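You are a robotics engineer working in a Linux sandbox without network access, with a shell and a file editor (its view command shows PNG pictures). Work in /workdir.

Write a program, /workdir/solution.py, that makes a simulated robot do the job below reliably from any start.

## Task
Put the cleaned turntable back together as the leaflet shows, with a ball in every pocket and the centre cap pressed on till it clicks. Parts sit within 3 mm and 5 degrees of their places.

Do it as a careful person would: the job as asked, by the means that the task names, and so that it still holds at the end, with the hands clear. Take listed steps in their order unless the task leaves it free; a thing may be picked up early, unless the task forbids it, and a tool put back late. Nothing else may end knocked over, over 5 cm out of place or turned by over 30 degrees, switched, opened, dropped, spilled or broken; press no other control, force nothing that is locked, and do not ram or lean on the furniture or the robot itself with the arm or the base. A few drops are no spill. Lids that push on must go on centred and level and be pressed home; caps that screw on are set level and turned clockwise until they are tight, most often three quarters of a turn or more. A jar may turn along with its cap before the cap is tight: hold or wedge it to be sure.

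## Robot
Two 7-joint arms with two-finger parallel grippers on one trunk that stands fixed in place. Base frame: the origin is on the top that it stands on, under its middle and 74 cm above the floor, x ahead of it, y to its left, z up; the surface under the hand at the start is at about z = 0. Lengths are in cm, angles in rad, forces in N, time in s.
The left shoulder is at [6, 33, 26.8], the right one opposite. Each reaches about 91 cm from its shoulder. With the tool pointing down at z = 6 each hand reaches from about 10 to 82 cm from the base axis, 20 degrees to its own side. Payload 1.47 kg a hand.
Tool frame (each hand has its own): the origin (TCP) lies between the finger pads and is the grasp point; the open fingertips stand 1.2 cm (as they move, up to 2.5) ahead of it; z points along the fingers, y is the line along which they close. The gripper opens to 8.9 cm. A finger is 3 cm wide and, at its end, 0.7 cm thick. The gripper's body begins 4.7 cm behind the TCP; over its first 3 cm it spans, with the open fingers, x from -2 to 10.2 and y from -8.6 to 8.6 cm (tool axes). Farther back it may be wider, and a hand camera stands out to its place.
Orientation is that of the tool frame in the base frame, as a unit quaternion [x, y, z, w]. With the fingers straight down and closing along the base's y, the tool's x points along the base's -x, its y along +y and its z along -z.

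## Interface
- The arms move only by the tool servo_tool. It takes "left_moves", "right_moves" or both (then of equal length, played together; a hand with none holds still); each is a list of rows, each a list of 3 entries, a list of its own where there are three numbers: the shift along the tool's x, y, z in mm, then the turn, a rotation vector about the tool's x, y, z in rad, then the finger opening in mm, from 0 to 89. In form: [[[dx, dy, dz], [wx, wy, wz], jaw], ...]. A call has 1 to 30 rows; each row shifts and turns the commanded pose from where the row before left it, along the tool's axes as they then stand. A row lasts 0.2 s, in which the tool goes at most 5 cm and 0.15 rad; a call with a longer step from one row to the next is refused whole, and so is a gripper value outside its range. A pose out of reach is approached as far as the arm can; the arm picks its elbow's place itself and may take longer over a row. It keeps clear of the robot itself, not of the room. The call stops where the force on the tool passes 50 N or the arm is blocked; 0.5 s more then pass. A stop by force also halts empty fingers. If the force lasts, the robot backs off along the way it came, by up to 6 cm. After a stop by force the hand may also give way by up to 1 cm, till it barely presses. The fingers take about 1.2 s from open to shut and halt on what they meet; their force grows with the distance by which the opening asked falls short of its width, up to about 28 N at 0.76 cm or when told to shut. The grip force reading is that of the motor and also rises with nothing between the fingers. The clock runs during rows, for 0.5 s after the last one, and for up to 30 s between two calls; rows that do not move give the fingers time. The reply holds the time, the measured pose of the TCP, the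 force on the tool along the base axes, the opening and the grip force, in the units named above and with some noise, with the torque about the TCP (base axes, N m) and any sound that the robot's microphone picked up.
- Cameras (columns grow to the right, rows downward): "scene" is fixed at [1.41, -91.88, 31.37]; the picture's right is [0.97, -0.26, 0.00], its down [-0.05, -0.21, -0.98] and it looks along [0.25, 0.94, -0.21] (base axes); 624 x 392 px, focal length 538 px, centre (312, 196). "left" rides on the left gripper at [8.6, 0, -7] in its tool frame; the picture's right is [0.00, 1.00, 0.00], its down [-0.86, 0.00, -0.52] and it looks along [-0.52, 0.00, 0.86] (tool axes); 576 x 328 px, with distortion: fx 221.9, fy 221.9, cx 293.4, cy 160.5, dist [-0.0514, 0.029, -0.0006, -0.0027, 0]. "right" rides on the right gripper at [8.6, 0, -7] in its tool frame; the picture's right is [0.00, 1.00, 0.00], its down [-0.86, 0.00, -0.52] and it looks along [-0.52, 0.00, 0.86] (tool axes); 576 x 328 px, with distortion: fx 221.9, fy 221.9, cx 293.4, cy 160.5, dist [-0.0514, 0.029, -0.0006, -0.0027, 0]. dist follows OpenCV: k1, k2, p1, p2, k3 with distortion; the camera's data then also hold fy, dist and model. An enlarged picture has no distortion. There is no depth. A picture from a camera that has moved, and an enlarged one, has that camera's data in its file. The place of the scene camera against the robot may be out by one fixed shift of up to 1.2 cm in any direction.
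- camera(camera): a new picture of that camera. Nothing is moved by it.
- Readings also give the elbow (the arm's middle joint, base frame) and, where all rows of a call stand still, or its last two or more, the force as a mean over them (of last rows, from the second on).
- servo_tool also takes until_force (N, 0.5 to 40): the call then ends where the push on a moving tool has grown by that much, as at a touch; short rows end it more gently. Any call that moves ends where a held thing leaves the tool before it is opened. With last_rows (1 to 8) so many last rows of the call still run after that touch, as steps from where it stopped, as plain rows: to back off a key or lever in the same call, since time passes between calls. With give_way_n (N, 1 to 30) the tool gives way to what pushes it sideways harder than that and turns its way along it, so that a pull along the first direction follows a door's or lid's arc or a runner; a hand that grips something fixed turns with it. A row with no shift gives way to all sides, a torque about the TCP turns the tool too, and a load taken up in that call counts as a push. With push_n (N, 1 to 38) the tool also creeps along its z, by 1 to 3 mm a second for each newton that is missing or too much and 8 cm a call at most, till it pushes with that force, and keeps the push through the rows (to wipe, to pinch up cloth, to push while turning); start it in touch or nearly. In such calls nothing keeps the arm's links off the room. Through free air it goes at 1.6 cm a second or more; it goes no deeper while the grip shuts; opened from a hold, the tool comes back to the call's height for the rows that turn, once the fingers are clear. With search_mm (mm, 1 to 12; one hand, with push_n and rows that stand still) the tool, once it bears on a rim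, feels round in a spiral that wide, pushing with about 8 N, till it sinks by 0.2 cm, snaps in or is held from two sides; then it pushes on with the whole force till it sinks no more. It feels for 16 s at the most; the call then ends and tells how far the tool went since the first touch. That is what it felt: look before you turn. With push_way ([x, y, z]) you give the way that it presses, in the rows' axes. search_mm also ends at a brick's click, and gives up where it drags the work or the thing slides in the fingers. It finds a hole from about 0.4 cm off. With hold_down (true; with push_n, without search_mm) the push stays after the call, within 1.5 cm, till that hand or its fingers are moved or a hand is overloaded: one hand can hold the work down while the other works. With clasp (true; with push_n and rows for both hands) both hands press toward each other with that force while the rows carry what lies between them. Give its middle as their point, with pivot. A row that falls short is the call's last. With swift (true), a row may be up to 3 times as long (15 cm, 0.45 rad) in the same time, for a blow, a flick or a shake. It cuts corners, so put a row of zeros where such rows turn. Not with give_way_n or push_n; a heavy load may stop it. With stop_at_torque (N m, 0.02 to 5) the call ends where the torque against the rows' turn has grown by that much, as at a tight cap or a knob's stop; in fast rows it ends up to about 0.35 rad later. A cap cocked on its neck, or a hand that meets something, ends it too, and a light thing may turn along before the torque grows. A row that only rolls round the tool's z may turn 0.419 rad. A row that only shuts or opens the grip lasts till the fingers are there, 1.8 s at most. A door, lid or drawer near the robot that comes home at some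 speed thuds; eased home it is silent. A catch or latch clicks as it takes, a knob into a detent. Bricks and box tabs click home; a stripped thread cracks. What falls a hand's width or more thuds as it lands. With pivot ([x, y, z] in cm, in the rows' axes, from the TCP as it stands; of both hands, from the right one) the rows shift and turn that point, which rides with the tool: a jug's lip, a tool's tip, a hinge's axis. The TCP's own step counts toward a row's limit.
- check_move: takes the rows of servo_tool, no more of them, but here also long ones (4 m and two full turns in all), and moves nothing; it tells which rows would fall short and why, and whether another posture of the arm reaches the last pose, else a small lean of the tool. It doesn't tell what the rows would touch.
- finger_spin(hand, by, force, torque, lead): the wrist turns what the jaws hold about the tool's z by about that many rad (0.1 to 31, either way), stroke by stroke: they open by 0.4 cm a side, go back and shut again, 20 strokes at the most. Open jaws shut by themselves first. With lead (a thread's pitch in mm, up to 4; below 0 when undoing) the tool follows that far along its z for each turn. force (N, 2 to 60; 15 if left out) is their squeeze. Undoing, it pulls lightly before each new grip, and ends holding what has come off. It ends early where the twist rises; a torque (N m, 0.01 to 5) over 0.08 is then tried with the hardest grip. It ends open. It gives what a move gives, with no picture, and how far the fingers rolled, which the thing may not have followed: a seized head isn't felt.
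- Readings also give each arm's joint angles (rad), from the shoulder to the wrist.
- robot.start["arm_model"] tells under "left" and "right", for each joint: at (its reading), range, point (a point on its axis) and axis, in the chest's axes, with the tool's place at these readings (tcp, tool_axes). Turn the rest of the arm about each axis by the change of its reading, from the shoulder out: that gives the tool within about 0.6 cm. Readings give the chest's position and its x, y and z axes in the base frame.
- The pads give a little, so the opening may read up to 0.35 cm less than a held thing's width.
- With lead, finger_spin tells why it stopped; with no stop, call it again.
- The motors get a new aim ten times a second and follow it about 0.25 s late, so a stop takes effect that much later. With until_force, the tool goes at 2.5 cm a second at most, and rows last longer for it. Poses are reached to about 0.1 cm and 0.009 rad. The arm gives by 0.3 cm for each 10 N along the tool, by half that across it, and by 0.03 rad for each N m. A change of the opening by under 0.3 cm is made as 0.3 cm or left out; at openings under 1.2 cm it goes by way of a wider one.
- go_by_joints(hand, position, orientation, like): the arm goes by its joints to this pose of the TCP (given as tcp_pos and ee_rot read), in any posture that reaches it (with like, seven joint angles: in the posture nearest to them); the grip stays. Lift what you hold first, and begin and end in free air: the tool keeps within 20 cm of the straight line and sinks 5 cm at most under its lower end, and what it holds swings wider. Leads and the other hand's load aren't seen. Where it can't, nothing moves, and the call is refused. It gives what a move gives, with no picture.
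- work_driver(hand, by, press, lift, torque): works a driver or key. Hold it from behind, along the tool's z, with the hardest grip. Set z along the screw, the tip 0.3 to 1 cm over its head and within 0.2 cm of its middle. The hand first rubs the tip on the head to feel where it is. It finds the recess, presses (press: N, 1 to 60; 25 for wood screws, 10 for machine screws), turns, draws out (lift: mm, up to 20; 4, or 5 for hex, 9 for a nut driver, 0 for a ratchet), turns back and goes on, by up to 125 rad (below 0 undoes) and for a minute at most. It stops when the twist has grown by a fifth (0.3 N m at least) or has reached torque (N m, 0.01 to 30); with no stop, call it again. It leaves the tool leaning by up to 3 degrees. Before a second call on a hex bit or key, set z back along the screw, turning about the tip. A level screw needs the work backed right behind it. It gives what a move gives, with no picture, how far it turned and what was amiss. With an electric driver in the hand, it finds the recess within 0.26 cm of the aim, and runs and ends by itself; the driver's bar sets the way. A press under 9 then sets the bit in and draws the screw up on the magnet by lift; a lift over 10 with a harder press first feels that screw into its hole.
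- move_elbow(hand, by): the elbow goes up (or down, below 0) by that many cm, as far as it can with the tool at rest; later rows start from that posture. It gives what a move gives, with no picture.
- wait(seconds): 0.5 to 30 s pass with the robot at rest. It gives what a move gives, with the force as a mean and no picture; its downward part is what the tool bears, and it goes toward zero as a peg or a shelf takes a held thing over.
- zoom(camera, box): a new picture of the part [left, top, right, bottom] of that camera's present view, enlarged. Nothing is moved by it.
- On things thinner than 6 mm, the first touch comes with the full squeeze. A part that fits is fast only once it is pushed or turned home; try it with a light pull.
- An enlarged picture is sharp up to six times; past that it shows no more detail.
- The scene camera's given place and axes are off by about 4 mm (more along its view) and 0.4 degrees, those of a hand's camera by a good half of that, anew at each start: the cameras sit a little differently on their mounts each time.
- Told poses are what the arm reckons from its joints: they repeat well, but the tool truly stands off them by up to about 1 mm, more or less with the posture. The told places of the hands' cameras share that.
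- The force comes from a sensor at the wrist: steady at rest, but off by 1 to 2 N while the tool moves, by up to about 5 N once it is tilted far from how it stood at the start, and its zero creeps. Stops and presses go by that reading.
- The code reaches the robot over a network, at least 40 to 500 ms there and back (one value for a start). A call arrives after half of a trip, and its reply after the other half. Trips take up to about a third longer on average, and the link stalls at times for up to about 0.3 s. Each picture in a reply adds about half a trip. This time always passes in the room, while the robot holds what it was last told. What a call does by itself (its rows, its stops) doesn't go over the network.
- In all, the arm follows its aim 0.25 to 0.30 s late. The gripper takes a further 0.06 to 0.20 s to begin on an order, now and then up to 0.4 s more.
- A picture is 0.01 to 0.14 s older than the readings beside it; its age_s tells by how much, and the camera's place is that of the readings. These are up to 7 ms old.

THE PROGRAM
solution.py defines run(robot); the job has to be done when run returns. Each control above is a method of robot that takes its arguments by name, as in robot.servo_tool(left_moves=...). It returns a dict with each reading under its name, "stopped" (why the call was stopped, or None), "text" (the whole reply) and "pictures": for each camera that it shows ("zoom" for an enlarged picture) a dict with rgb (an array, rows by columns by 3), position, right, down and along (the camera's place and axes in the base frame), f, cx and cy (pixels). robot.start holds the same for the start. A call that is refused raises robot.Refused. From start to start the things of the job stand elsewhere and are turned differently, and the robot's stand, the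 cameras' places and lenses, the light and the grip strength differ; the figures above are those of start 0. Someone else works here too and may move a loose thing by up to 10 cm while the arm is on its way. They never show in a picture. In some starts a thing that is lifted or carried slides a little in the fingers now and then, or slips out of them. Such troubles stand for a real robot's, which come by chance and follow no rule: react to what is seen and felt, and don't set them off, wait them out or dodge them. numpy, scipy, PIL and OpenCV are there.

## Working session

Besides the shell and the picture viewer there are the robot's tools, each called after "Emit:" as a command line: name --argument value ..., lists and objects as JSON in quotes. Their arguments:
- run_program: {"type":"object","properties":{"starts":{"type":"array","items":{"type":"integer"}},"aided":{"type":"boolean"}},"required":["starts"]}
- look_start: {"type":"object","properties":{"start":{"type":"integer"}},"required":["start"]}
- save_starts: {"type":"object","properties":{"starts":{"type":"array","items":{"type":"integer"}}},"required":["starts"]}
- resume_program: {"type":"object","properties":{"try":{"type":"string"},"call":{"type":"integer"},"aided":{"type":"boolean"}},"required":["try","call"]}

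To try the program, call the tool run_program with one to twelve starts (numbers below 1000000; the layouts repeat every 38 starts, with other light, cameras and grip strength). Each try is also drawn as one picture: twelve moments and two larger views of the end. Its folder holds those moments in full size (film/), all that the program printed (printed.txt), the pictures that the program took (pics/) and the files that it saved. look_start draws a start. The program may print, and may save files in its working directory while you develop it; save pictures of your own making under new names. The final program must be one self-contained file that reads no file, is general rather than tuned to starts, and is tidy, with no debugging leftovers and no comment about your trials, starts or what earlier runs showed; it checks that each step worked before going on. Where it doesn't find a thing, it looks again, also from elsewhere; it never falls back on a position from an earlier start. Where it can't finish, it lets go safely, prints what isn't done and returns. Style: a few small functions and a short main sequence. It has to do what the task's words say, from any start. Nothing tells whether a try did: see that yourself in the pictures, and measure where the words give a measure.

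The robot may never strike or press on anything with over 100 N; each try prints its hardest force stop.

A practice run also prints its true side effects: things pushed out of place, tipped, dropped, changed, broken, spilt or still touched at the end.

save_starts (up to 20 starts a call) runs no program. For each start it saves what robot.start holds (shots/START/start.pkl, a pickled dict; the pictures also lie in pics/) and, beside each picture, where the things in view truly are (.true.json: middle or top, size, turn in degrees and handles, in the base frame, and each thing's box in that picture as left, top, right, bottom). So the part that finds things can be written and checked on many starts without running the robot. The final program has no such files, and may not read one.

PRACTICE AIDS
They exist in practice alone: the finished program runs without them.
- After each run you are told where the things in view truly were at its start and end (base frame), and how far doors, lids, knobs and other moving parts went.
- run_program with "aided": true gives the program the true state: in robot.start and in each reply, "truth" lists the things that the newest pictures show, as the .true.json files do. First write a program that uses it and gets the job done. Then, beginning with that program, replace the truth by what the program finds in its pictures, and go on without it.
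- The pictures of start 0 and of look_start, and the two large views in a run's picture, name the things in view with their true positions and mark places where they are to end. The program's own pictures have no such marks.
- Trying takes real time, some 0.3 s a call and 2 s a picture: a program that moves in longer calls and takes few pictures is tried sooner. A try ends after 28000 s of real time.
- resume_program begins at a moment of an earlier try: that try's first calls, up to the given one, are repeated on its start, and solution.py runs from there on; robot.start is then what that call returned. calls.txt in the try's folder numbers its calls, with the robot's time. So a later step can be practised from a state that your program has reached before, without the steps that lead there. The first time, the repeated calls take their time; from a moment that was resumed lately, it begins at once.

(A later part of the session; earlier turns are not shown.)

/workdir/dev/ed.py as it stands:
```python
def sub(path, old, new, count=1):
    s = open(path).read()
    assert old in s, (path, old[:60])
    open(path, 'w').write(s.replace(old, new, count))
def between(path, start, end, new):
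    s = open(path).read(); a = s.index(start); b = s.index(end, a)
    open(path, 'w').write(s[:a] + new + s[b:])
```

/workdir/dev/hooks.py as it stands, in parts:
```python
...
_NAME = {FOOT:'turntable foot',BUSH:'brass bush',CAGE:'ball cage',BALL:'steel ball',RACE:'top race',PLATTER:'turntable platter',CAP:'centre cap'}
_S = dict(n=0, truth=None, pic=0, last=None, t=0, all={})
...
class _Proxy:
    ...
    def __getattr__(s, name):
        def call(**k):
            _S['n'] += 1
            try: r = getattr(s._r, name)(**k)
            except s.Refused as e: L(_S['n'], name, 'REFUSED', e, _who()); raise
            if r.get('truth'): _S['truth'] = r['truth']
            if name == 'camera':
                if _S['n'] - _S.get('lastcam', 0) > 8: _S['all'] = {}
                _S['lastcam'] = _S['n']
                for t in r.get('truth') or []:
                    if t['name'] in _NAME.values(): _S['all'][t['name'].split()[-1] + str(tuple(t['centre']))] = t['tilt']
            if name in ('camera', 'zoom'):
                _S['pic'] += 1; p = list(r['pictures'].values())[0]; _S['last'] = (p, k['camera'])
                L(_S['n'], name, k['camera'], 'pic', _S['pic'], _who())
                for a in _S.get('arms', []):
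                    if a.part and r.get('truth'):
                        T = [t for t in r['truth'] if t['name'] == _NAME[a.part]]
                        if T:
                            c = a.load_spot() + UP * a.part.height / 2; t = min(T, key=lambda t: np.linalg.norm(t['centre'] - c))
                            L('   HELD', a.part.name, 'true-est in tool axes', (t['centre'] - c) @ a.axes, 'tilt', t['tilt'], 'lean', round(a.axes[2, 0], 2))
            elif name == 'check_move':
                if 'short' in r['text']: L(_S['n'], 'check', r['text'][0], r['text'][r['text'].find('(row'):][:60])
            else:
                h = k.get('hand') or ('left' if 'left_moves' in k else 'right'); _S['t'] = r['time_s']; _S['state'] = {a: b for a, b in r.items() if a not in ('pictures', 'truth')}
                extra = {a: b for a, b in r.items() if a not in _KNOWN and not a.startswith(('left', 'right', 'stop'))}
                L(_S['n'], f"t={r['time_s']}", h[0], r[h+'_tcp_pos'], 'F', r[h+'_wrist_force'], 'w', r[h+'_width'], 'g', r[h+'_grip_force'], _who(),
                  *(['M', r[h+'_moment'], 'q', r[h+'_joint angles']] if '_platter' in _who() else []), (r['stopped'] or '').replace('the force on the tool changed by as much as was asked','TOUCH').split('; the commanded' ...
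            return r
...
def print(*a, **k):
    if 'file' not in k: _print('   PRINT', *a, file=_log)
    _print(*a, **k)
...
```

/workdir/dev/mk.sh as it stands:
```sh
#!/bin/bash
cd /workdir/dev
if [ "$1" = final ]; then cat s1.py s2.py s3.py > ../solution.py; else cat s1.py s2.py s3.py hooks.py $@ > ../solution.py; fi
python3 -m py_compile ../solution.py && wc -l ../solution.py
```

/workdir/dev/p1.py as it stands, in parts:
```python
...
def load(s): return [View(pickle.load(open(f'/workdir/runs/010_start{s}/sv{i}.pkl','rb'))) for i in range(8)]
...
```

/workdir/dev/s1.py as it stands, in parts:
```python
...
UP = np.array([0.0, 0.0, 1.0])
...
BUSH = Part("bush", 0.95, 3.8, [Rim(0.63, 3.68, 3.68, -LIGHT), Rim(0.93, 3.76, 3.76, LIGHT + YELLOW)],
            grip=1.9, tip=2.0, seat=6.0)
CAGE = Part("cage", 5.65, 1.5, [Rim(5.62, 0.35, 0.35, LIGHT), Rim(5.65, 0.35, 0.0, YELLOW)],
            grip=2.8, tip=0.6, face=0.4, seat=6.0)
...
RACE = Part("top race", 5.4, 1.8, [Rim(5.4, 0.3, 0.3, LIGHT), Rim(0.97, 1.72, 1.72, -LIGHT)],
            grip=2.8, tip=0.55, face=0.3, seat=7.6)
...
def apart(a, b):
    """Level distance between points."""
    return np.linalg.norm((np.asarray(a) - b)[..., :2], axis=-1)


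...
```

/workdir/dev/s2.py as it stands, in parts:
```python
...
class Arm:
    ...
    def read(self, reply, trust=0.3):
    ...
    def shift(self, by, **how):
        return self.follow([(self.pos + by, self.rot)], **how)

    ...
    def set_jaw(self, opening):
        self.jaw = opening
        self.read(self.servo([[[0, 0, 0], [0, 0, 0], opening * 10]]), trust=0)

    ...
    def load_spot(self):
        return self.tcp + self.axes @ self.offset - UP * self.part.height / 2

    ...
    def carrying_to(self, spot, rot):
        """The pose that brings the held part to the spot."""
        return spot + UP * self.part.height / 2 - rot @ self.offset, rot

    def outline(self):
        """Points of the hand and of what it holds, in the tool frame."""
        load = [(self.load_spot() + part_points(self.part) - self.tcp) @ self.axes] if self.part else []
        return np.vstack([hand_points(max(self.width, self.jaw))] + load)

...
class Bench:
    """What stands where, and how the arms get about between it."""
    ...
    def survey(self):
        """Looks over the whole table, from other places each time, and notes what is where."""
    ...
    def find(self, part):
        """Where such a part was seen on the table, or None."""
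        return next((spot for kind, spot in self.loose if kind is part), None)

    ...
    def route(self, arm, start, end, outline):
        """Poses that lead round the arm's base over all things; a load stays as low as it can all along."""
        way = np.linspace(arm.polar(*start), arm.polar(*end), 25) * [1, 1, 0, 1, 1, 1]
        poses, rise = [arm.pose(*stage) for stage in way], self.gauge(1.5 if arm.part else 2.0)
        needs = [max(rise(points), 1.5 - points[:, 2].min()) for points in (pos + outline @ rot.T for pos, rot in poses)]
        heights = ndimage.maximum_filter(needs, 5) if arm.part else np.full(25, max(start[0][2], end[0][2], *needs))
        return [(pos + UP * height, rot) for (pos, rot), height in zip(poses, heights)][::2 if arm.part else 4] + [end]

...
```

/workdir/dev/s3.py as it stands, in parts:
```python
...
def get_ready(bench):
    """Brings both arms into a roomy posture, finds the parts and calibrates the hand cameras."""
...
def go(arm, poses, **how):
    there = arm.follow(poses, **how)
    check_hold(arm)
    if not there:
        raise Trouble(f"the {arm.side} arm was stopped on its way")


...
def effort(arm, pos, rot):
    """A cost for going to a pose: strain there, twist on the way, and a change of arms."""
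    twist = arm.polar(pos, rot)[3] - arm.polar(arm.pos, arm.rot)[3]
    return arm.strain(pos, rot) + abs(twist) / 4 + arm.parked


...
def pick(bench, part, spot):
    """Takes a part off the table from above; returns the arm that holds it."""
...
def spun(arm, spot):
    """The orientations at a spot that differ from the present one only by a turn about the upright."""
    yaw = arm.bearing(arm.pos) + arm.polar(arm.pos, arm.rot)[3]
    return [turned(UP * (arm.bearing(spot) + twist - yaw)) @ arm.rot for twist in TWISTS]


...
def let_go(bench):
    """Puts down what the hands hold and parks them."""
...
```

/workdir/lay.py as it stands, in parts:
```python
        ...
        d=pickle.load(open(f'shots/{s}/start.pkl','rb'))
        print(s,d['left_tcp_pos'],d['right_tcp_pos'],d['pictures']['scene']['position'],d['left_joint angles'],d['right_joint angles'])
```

```bash
cd /workdir/dev; python3 sumlog.py 029 | sed 's/stopped in row [0-9]* ([a-z]* hand): the held thing left the tool/LEFT/g' | cut -c1-330; cat > ctx.py <<'E'
import sys,re
d,b,a=sys.argv[1],int(sys.argv[2]),int(sys.argv[3]); which=int(sys.argv[4]) if len(sys.argv)>4 else 0
L=open(f'/workdir/runs/{d}/log.txt').read().split('\n')
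i=[i for i,l in enumerate(L) if 'PRINT' in l][which]
for l in L[i-b:i+a+1]:
    l=re.sub(r' q \[.*?\]','',l); l=re.sub(r'(<\w+)+',lambda m:'<'.join(m[0].split('<')[:3]).replace('approach<approach','approach'),l); print(l[:200])
for l in L[i:]:
    if 'TRUTH' in l: print(re.sub(r"\('ball\([^)]*, 6\.\d\)', \d+\), ",'',l)[:500]); break
E
echo; python3 ctx.py 029_start41 14 2; echo; python3 ctx.py 029_start42 5 1; echo; python3 ctx.py 029_start49 8 8
```

```text
029_start39 END 637.2 calls 350 pics chk0 press [(7, 26), (1, 8), (1, 8), (3, 20)] | search@10.49!; pl[ 0.1 -0.1  0.8]
029_start41 END 842.6 calls 414 pics chk0 press [(7, 27), (1, 8), (1, 8), (4, 26)] | L324: the platter is not in the fingers.; 322:LEFT ; pl[-0.5 -0.2  1.1]
029_start42 END 535.1 calls 203 pics chk0 press [] | 64:LEFT ; L73: the bush is not in the fingers.; L101:MISS spindle; L102: the bush is not seen on the spindle.; L128:MISS spindle; L129: the bush is not seen on the spindle.; L156:MISS spindle; L157: the bush is not seen on the spindle.; L182:MISS spindle; L183: the bush is not
029_start44 END 741.4 calls 400 pics chk12 press [(5, 25), (1, 7), (1, 8), (3, 22)] | L295: the top race is not in the fingers.; pl[-0.  -0.2  0.8]
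029_start46 END 719.0 calls 393 pics chk10 press [(4, 23), (1, 8), (1, 6), (4, 26)] | pl[-0.2 -0.2  0.6]
029_start48 END 598.2 calls 356 pics chk6 press [(5, 27), (1, 8), (1, 8), (2, 15)] | search@10.53; pl[-0.1 -0.3  0.8]
029_start49 END 928.8 calls 444 pics chk14 press [(7, 20), (1, 8), (1, 8), (4, 27)] | pl[-2.7 -0.1 -2.8]; L355:MISS platter; L356: the platter is not seen over the spindle; pl[ 0.3 -0.2  0.8]
029_start50 END 734.2 calls 397 pics chk17 press [(9, 19), (1, 8), (1, 8), (4, 26)] | pl[ 0.  -0.2  0.8]
029_start51 END 697.5 calls 373 pics chk0 press [(6, 31), (1, 8), (1, 7), (3, 20)] | 99:LEFT ; pl[-0.1 -0.2  0.9]; search@13.38!
029_start53 END 832.6 calls 445 pics chk29 press [(5, 20), (1, 7), (1, 10), (4, 26)] | L120: the cage is not in the fingers.; pl[-0.1 -0.2  0.7]
029_start54 END 733.1 calls 381 pics chk7 press [(5, 31), (1, 7), (1, 7), (4, 20)] | pl[ 0.2 -0.3  0.7]; search@13.8!
029_start56 END 734.5 calls 373 pics chk7 press [(5, 27), (1, 7), (1, 8), (3, 20)] | search@12.5; pl[-0.  -0.2  0.5]; search@13.94

305 zoom right pic 52 find_axis<put_platter<mount
   SEE spindle [33.61 16.9   0.  ] off [ 0.   -0.09] dr=0.004 q=0.86 s=0.75 TRUE d=[-0.01  0.1 ] z=0.0 tilt=0 z0 0.0
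308 t=593.5 l [26.29, 45.56, 21.79] F [-0.2, 1.1, 0.2] w 8.73 g 0.1 go<approach M [-0.16, -0.03, -0.02]  
   WAY left cost 1.7 best 1.7 polar [0. 0. 0.] pick_platter
309 zoom left pic 53 look_closely<pick_platter<put_platter
   SEE platter [24.63 44.58  0.  ] off [-0.12  0.08] dr=-0.031 q=0.95 s=0.75 TRUE d=[-0.03  0.12] z=0.0 tilt=0 z0 0.0
312 t=605.8 l [21.81, 54.83, 10.57] F [-0.6, 1.0, 0.2] w 8.73 g 0.1 go<approach M [-0.03, -0.02, 0.07]  
   WAY left cost 0.5 best 0.5 polar [ 0.55  0.   -1.57] pick_platter
313 t=609.2 l [21.81, 54.78, 5.62] F [-0.7, 0.8, 0.1] w 8.73 g 0.1 feel<pick_platter<put_platter M [-0.05, -0.04, 0.09]  
314 t=611.5 l [22.64, 51.79, 5.59] F [-0.6, 0.6, 0.1] w 8.73 g 0.0 feel<pick_platter<put_platter M [-0.04, -0.03, 0.07]  
315 t=615.0 l [22.53, 52.16, 5.73] F [-0.6, 0.8, -1.1] w 1.59 g 0.3 pick_platter<put_platter<mount M [-0.06, -0.02, 0.08]  
316 t=616.3 l [22.53, 52.15, 5.7] F [-1.1, 0.4, 0.1] w 0.99 g 28.2 set_jaw<pick_platter<put_platter M [-0.13, -0.02, 0.13]  
317 t=618.5 l [22.22, 53.3, 8.8] F [-1.0, 0.6, -4.8] w 0.99 g 27.9 go<pick_platter<put_platter M [0.37, 0.11, 0.12]  
318 t=622.8 l [31.22, 26.13, 15.06] F [-5.1, 16.0, 5.0] w 1.89 g 27.8 go<put_platter<mount M [0.35, 0.04, 0.13]  
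   PRINT Once more, as the platter is not in the fingers.
319 t=625.1 l [31.21, 26.12, 15.04] F [-0.7, 0.7, 0.1] w 1.92 g 13.5 set_jaw<release<let_go  
320 t=626.3 l [31.16, 25.46, 16.23] F [-1.1, 0.8, -4.4] w 1.95 g 17.8 shift<release<let_go  
   TRUTH [('bush(36.9, 7.1, 7.9)', 0), ('cage(37.0, 7.1, 6.7)', 0), ('cap(16.8, 21.4, 0.6)', 0), ('foot(36.9, 7.1, 5.3)', 0), ('platter(31.4, 32.2, 1.5)', 0), ('race(37.0, 7.0, 8.5)', 0)]

58 t=142.4 l [35.54, 6.5, 9.59] F [-0.5, 0.1, 0.0] w 3.39 g 0.0 pick<put_on<mount  
59 t=145.7 l [35.59, 6.51, 4.55] F [-0.2, 0.0, -0.1] w 3.39 g 0.0 feel<pick<put_on  
60 t=147.2 l [35.59, 6.51, 4.55] F [-0.2, 0.0, -0.2] w 1.89 g 27.9 set_jaw<pick<put_on  
61 t=148.3 l [35.57, 6.51, 6.04] F [-0.1, 0.0, -0.6] w 1.89 g 27.9 go<pick<put_on  
64 t=150.4 l [35.11, 10.61, 12.08] F [-0.2, 0.1, -0.3] w 0.0 g 23.1 go<approach stopped in row 6 (left hand): the held thing left the tool 
   PRINT Once more, as the bush is not in the fingers.
65 t=151.9 l [35.09, 10.62, 12.06] F [-0.2, 0.1, -0.2] w 2.69 g 0.0 set_jaw<release<let_go  
   TRUTH [('ball(20.1, -12.8, 0.8)', 0), ('ball(20.2, 12.8, 0.8)', 0), ('ball(23.3, -16.5, 0.8)', 0), ('ball(46.6, -23.2, 0.8)', 0), ('ball(46.8, 7.3, 0.8)', 0), ('ball(50.7, -9.1, 0.8)', 0), ('ball(52.9, -15.2, 0.8)', 0), ('ball(57.3, -10.3, 0.8)', 0), ('bush(36.3, 2.0, 1.0)', 90), ('cage(16.3, -0.6, 0.7)', 0), ('cap(51.2, 42.9, 0.6)', 0), ('foot(33.6, 17.0, 5.3)', 0), ('platter(23.3, 53.3, 1.5)', 0), ('race(44.6, 31.5, 0.9)', 0)]

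344 t=671.4 l [19.79, 55.9, 5.68] F [-2.4, 1.0, -0.9] w 8.84 g 0.0 feel<pick_platter<put_platter M [-0.2, -0.14, 0.31]  
345 t=674.9 l [19.73, 56.25, 5.8] F [-2.4, 1.4, -2.2] w 1.56 g 0.5 pick_platter<put_platter<mount M [-0.24, -0.1, 0.33]  
346 t=676.4 l [19.73, 56.24, 5.77] F [-2.3, 1.2, -1.2] w 1.0 g 28.1 set_jaw<pick_platter<put_platter M [-0.29, -0.09, 0.32]  
347 t=678.7 l [19.78, 57.48, 8.84] F [-3.1, 1.6, -5.8] w 1.0 g 28.2 go<pick_platter<put_platter M [0.23, -0.01, 0.44]  
348 t=684.4 l [28.86, 21.11, 14.88] F [-3.2, 1.8, -5.3] w 1.0 g 27.8 go<put_platter<mount M [0.14, -0.13, 0.44]  
349 zoom right pic 55 put_platter<mount
   HELD platter true-est in tool axes [-2.66 -0.09 -2.78] tilt 0 lean 0.0
   MISS platter [30.84 13.41 12.51] off [1.98 1.29] dr=0.437 q=0.39 s=0.48 TRUE d=[-4.64  1.49] z=12.3 tilt=0 z0 12.51
   PRINT Once more, as the platter is not seen over the spindle.
351 t=693.0 r [23.41, -71.7, 34.11] F [1.3, -0.3, -0.4] w 8.87 g 0.0 park<let_go  
352 t=694.9 r [8.95, -74.86, 34.02] F [1.0, 0.0, -0.4] w 8.87 g 0.1 park<let_go  
353 t=700.8 l [19.7, 57.37, 8.93] F [-2.9, 1.6, -5.4] w 1.0 g 27.9 go<put_back_platter<let_go M [0.2, -0.03, 0.41]  
354 t=703.5 l [19.68, 56.21, 5.92] F [-2.7, 1.5, -5.4] w 1.0 g 28.2 put_back_platter<let_go M [0.12, -0.13, 0.37]  
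355 t=705.0 l [19.68, 56.22, 5.87] F [-2.9, 1.6, -2.0] w 1.6 g 1.1 set_jaw<put_back_platter<let_go M [-0.12, -0.12, 0.36]  
356 t=708.5 l [19.69, 55.79, 5.7] F [-2.4, 1.3, -2.0] w 8.87 g 0.1 put_back_platter<let_go M [-0.27, -0.15, 0.31]  
357 t=711.4 l [19.69, 58.82, 10.8] F [-2.6, 1.5, -1.4] w 8.87 g 0.1 put_back_platter<let_go M [-0.3, -0.16, 0.34]  
359 t=718.1 l [8.92, 74.93, 34.02] F [-0.6, 0.3, -0.8] w 8.87 g 0.0 park<let_go  
   TRUTH [('bush(28.6, 12.0, 7.9)', 0), ('cage(28.7, 12.0, 6.8)', 0), ('cap(38.1, 31.1, 0.6)', 0), ('foot(28.6, 12.0, 5.3)', 0), ('platter(19.1, 50.4, 1.5)', 0), ('race(28.7, 12.0, 8.5)', 0)]
```

```bash
cd /workdir/dev; python3 ctx.py 029_start44 4 0 | cut -c1-330; python3 ctx.py 029_start53 4 0 | sed "s/('ball([^)]*)', [0-9]*), //g"; sed -n 97,102p ../runs/029_start51/log.txt | cut -c1-170; grep -h "push<slide_on" ../runs/029_start5[146]/log.txt | cut -c1-60,100-330; ls ../runs/029_start41/film; cd ..; python3 - <<'E'
import cv2
im=cv2.imread('/workdir/runs/029_start41/film.png'); print(im.shape); cv2.imwrite('/workdir/a.png',im[400:])
E
```

```text
   SEE top race [44.64 -8.54  0.  ] off [-0.11 -0.04] dr=-0.000 q=1.00 s=0.70 TRUE d=[-0.04  0.04] z=0.0 tilt=0 z0 0.0
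285 t=488.9 r [44.59, -8.58, 8.01] F [-0.2, -0.2, 0.2] w 4.32 g 0.1 pick<put_on<mount  
286 t=492.2 r [44.72, -8.55, 3.09] F [0.1, -0.2, 0.2] w 4.32 g 0.0 feel<pick<put_on  
287 t=493.8 r [44.71, -8.55, 3.09] F [0.1, -0.3, 0.2] w 0.0 g 22.5 set_jaw<pick<put_on  
   PRINT Once more, as the top race is not in the fingers.
   TRUTH [('bush(33.6, -23.0, 7.9)', 0), ('cage(33.6, -23.0, 6.7)', 0), ('cap(49.5, 2.8, 0.6)', 0), ('foot(33.6, -23.0, 5.3)', 0), ('platter(21.0, 6.8, 1.5)', 0), ('race(41.0, -4.6, 0.9)', 0)]
   SEE cage [ 18.07 -20.2    0.  ] off [ 0.07 -0.2 ] dr=0.047 q=0.99 s=0.61 TRUE d=[0.13 0.1 ] z=0.0 tilt=0 z0 0.0
116 t=212.3 l [18.12, -20.16, 8.34] F [0.5, -0.7, -0.6] w 4.25 g 0.0 pick<put_on<mount  
117 t=215.7 l [18.19, -20.12, 3.47] F [0.6, -0.4, -0.3] w 4.25 g 0.0 feel<pick<put_on  
118 t=217.4 l [18.18, -20.11, 3.42] F [0.6, -0.7, -0.4] w 0.0 g 22.4 set_jaw<pick<put_on  
   PRINT Once more, as the cage is not in the fingers.
   TRUTH [('bush(33.6, 7.0, 7.9)', 0), ('cage(10.1, -19.8, 0.7)', 0), ('cap(17.5, 14.6, 0.6)', 0), ('foot(33.6, 7.0, 5.3)', 0), ('platter(40.9, 45.1, 1.5)', 0), ('race(42.7, 23.4, 0.9)', 0)]
   HELD cage true-est in tool axes [0.13 0.   0.07] tilt 0 lean 0.0
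   SEE foot [33.64 12.17  0.  ] off [-0.    0.02] dr=0.004 q=1.00 s=0.65 TRUE d=[-0.04 -0.17] z=0.0 tilt=0 z0 0.0
87 t=184.3 l [33.61, 12.16, 15.22] F [-0.5, -0.1, -0.3] w 2.73 g 28.3 slide_on<put_on<mount  
88 t=187.7 l [33.56, 12.12, 12.67] F [-0.9, 0.2, 0.9] w 2.73 g 28.1 feel<slide_on<put_on<mount stopped in row 14 (left hand): TOUCH 
89 t=189.0 l [33.56, 12.12, 12.67] F [-0.5, 0.0, 0.2] w 3.65 g 0.1 set_jaw<release<put_on<mount  
90 t=190.0 l [33.61, 12.19, 14.12] F [-0.5, -0.1, 0.0] w 3.65 g 0.1 shift<release<put_on<mount  
350 t=641.7 r [33.56, 11.97, 13.38] F [0.3, -0.2, 7.6] w 2.7the right tool went since the first touch': [-0.21, -0.14, -0.25]}
361 t=689.3 l [33.78, 11.94, 13.8] F [-4.1, -3.4, 7.0] w 2.7the left tool went since the first touch': [0.33, 0.29, -0.37]}
89 t=210.0 l [33.9, 12.12, 12.5] F [-0.5, -0.8, 0.2] w 2.72 ed in row 23 (left hand): it sank and bears again, or is held from two sides {'the left tool went since the first touch': [0.09, 0.21, -0.31]}
354 t=692.3 l [33.39, 11.83, 13.94] F [0.7, 1.7, -0.1] w 2.7pped in row 23 (left hand): it sank and bears again, or is held from two sides {'the left tool went since the first touch': [-0.52, 0.05, -0.13]}
00_0s.png
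01_26s.png
02_78s.png
03_104s.png
04_153s.png
05_193s.png
06_278s.png
07_349s.png
08_481s.png
09_602s.png
10_791s.png
11_843s.png
(1000, 1280, 3)
```

View /workdir/a.png

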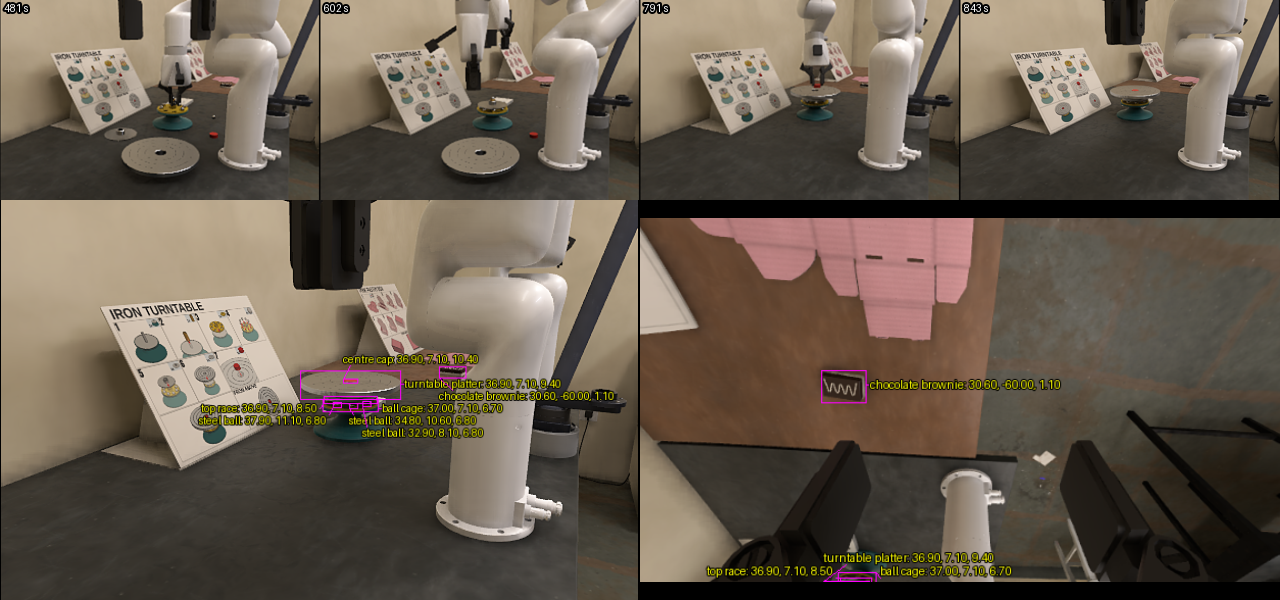

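```bash
cd /workdir/dev; python3 - <<'E'
import pickle,glob
t=pickle.load(open(sorted(glob.glob('/workdir/runs/029_start42/v*spindle.pkl'))[0],'rb'))['truth']; print(t[0])
E
cat > x.py <<'E'

def _run(robot):
    bench = Bench(robot)
    get_ready(bench)
    rng = np.random.default_rng(int(abs(robot.start['left_tcp_pos'][1]) * 1000))
    notes = []
    for part in (CAGE, RACE, BUSH):
        try:
            arm = pick(bench, part, bench.find(part))
            d = rng.uniform(4, 11) if part is not BUSH else rng.uniform(4, 14)
            rot = min(spun(arm, bench.axis), key=lambda r: effort(arm, bench.axis + UP * 15, r))
            path = bench.route(arm, (arm.pos, arm.rot), arm.carrying_to(bench.axis + UP * 12.8, rot), arm.outline())
            fine = [(a[0] + (b[0] - a[0]) * s, a[1]) for a, b in zip(path, path[1:]) for s in (0, .33, .66)]
            end = next((p for p in fine if apart(p[0], bench.axis) < d), fine[-1])
            go(arm, [p for p in path if apart(p[0], bench.axis) > d] + [end], step=2.5)
            notes.append(f"{part.name.split()[-1]} d{apart(arm.load_spot(), bench.axis):.1f} z{arm.load_spot()[2]:.1f}")
            arm.set_jaw(part.grip + 1); arm.part = None
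            arm.shift(UP * 10)
        except Trouble as e:
            notes.append(str(e)); let_go(bench)
    bench.survey()
    L('DROPS', notes)
    pickle.dump(_S['full'], open('truth.pkl', 'wb'))
E
python3 - <<'E'
from ed import sub
sub('hooks.py',"                    if t['name'] in _NAME.values(): _S['all']","                    _S.setdefault('full', {})[t['name'] + (str(t['centre']) if 'ball' in t['name'][-4:] else '')] = t\n                    if t['name'] in _NAME.values(): _S['all']")
E
./mk.sh x.py
```

```text
{'name': 'brass bush', 'centre': [36.3, 2.0, 1.0], 'size': [1.9, 1.9, 3.8], 'yaw': 8.0, 'tilt': 90, 'foot_top_z': [0.0, 1.9]}
1184 ../solution.py
```

Emit:
run_program --starts '[58]' --aided true

```text
start 58: the program ran to its end; ended at 256 s after 119 calls; force stops 0; side effects: none; picture: runs/030_start58/film.png
truly, at the start (base frame, cm): brass bush middle [14.2, -21.7, 1.9], turned 82.0 degrees; ball cage middle [27.0, -43.0, 0.7], turned -173.0 degrees; steel ball middle [53.0, -38.6, 0.8], turned 96.0 degrees; steel ball middle [38.9, -26.9, 0.8], turned -53.0 degrees; steel ball middle [37.2, -52.6, 0.8], turned 16.0 degrees; steel ball middle [54.7, -50.3, 0.8], turned -177.0 degrees; steel ball middle [23.3, -24.9, 0.8], turned -24.0 degrees; steel ball middle [43.6, -22.4, 0.8], turned 78.0 degrees; steel ball middle [58.4, -38.5, 0.8], turned -48.0 degrees; steel ball middle [50.1, -32.1, 0.8], turned -75.0 degrees; top race middle [44.9, 3.9, 0.9], turned -75.0 degrees; turntable platter middle [21.1, 11.5, 1.5], turned 157.0 degrees; centre cap middle [21.9, -10.7, 0.6], turned 86.0 degrees; leaflet middle [63.5, -13.0, 13.3], turned -90.0 degrees; turntable foot middle [33.6, -13.0, 5.3], turned -90.0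 degrees; ball holder middle [42.1, -38.5, 0.7], turned -90.0 degrees
truly, at the end (base frame, cm): brass bush middle [20.9, -14.7, 1.0], turned 29.0 degrees; ball cage middle [35.8, -24.5, 1.5], turned -120.0 degrees; steel ball middle [53.0, -38.6, 0.8], turned 96.0 degrees; steel ball middle [41.0, -28.9, 0.8], turned 102.0 degrees; steel ball middle [37.2, -52.6, 0.8], turned 16.0 degrees; steel ball middle [54.7, -50.3, 0.8], turned -177.0 degrees; steel ball middle [23.3, -24.9, 0.8], turned -24.0 degrees; steel ball middle [43.6, -22.4, 0.8], turned 78.0 degrees; steel ball middle [58.4, -38.5, 0.8], turned -48.0 degrees; steel ball middle [50.1, -32.1, 0.8], turned -75.0 degrees; top race middle [41.7, -2.3, 0.9], turned -71.0 degrees; turntable platter middle [21.1, 11.5, 1.5], turned 157.0 degrees; centre cap middle [21.9, -10.7, 0.6], turned 86.0 degrees; turntable foot middle [33.6, -13.0, 5.3], turned -90.0 degrees; sugar rose middle [26.4, 58.5, 2.7], turned -90.0 degrees; sugar rose middle [31.6, 63.7, 2.7], turned -90.0 degrees
```

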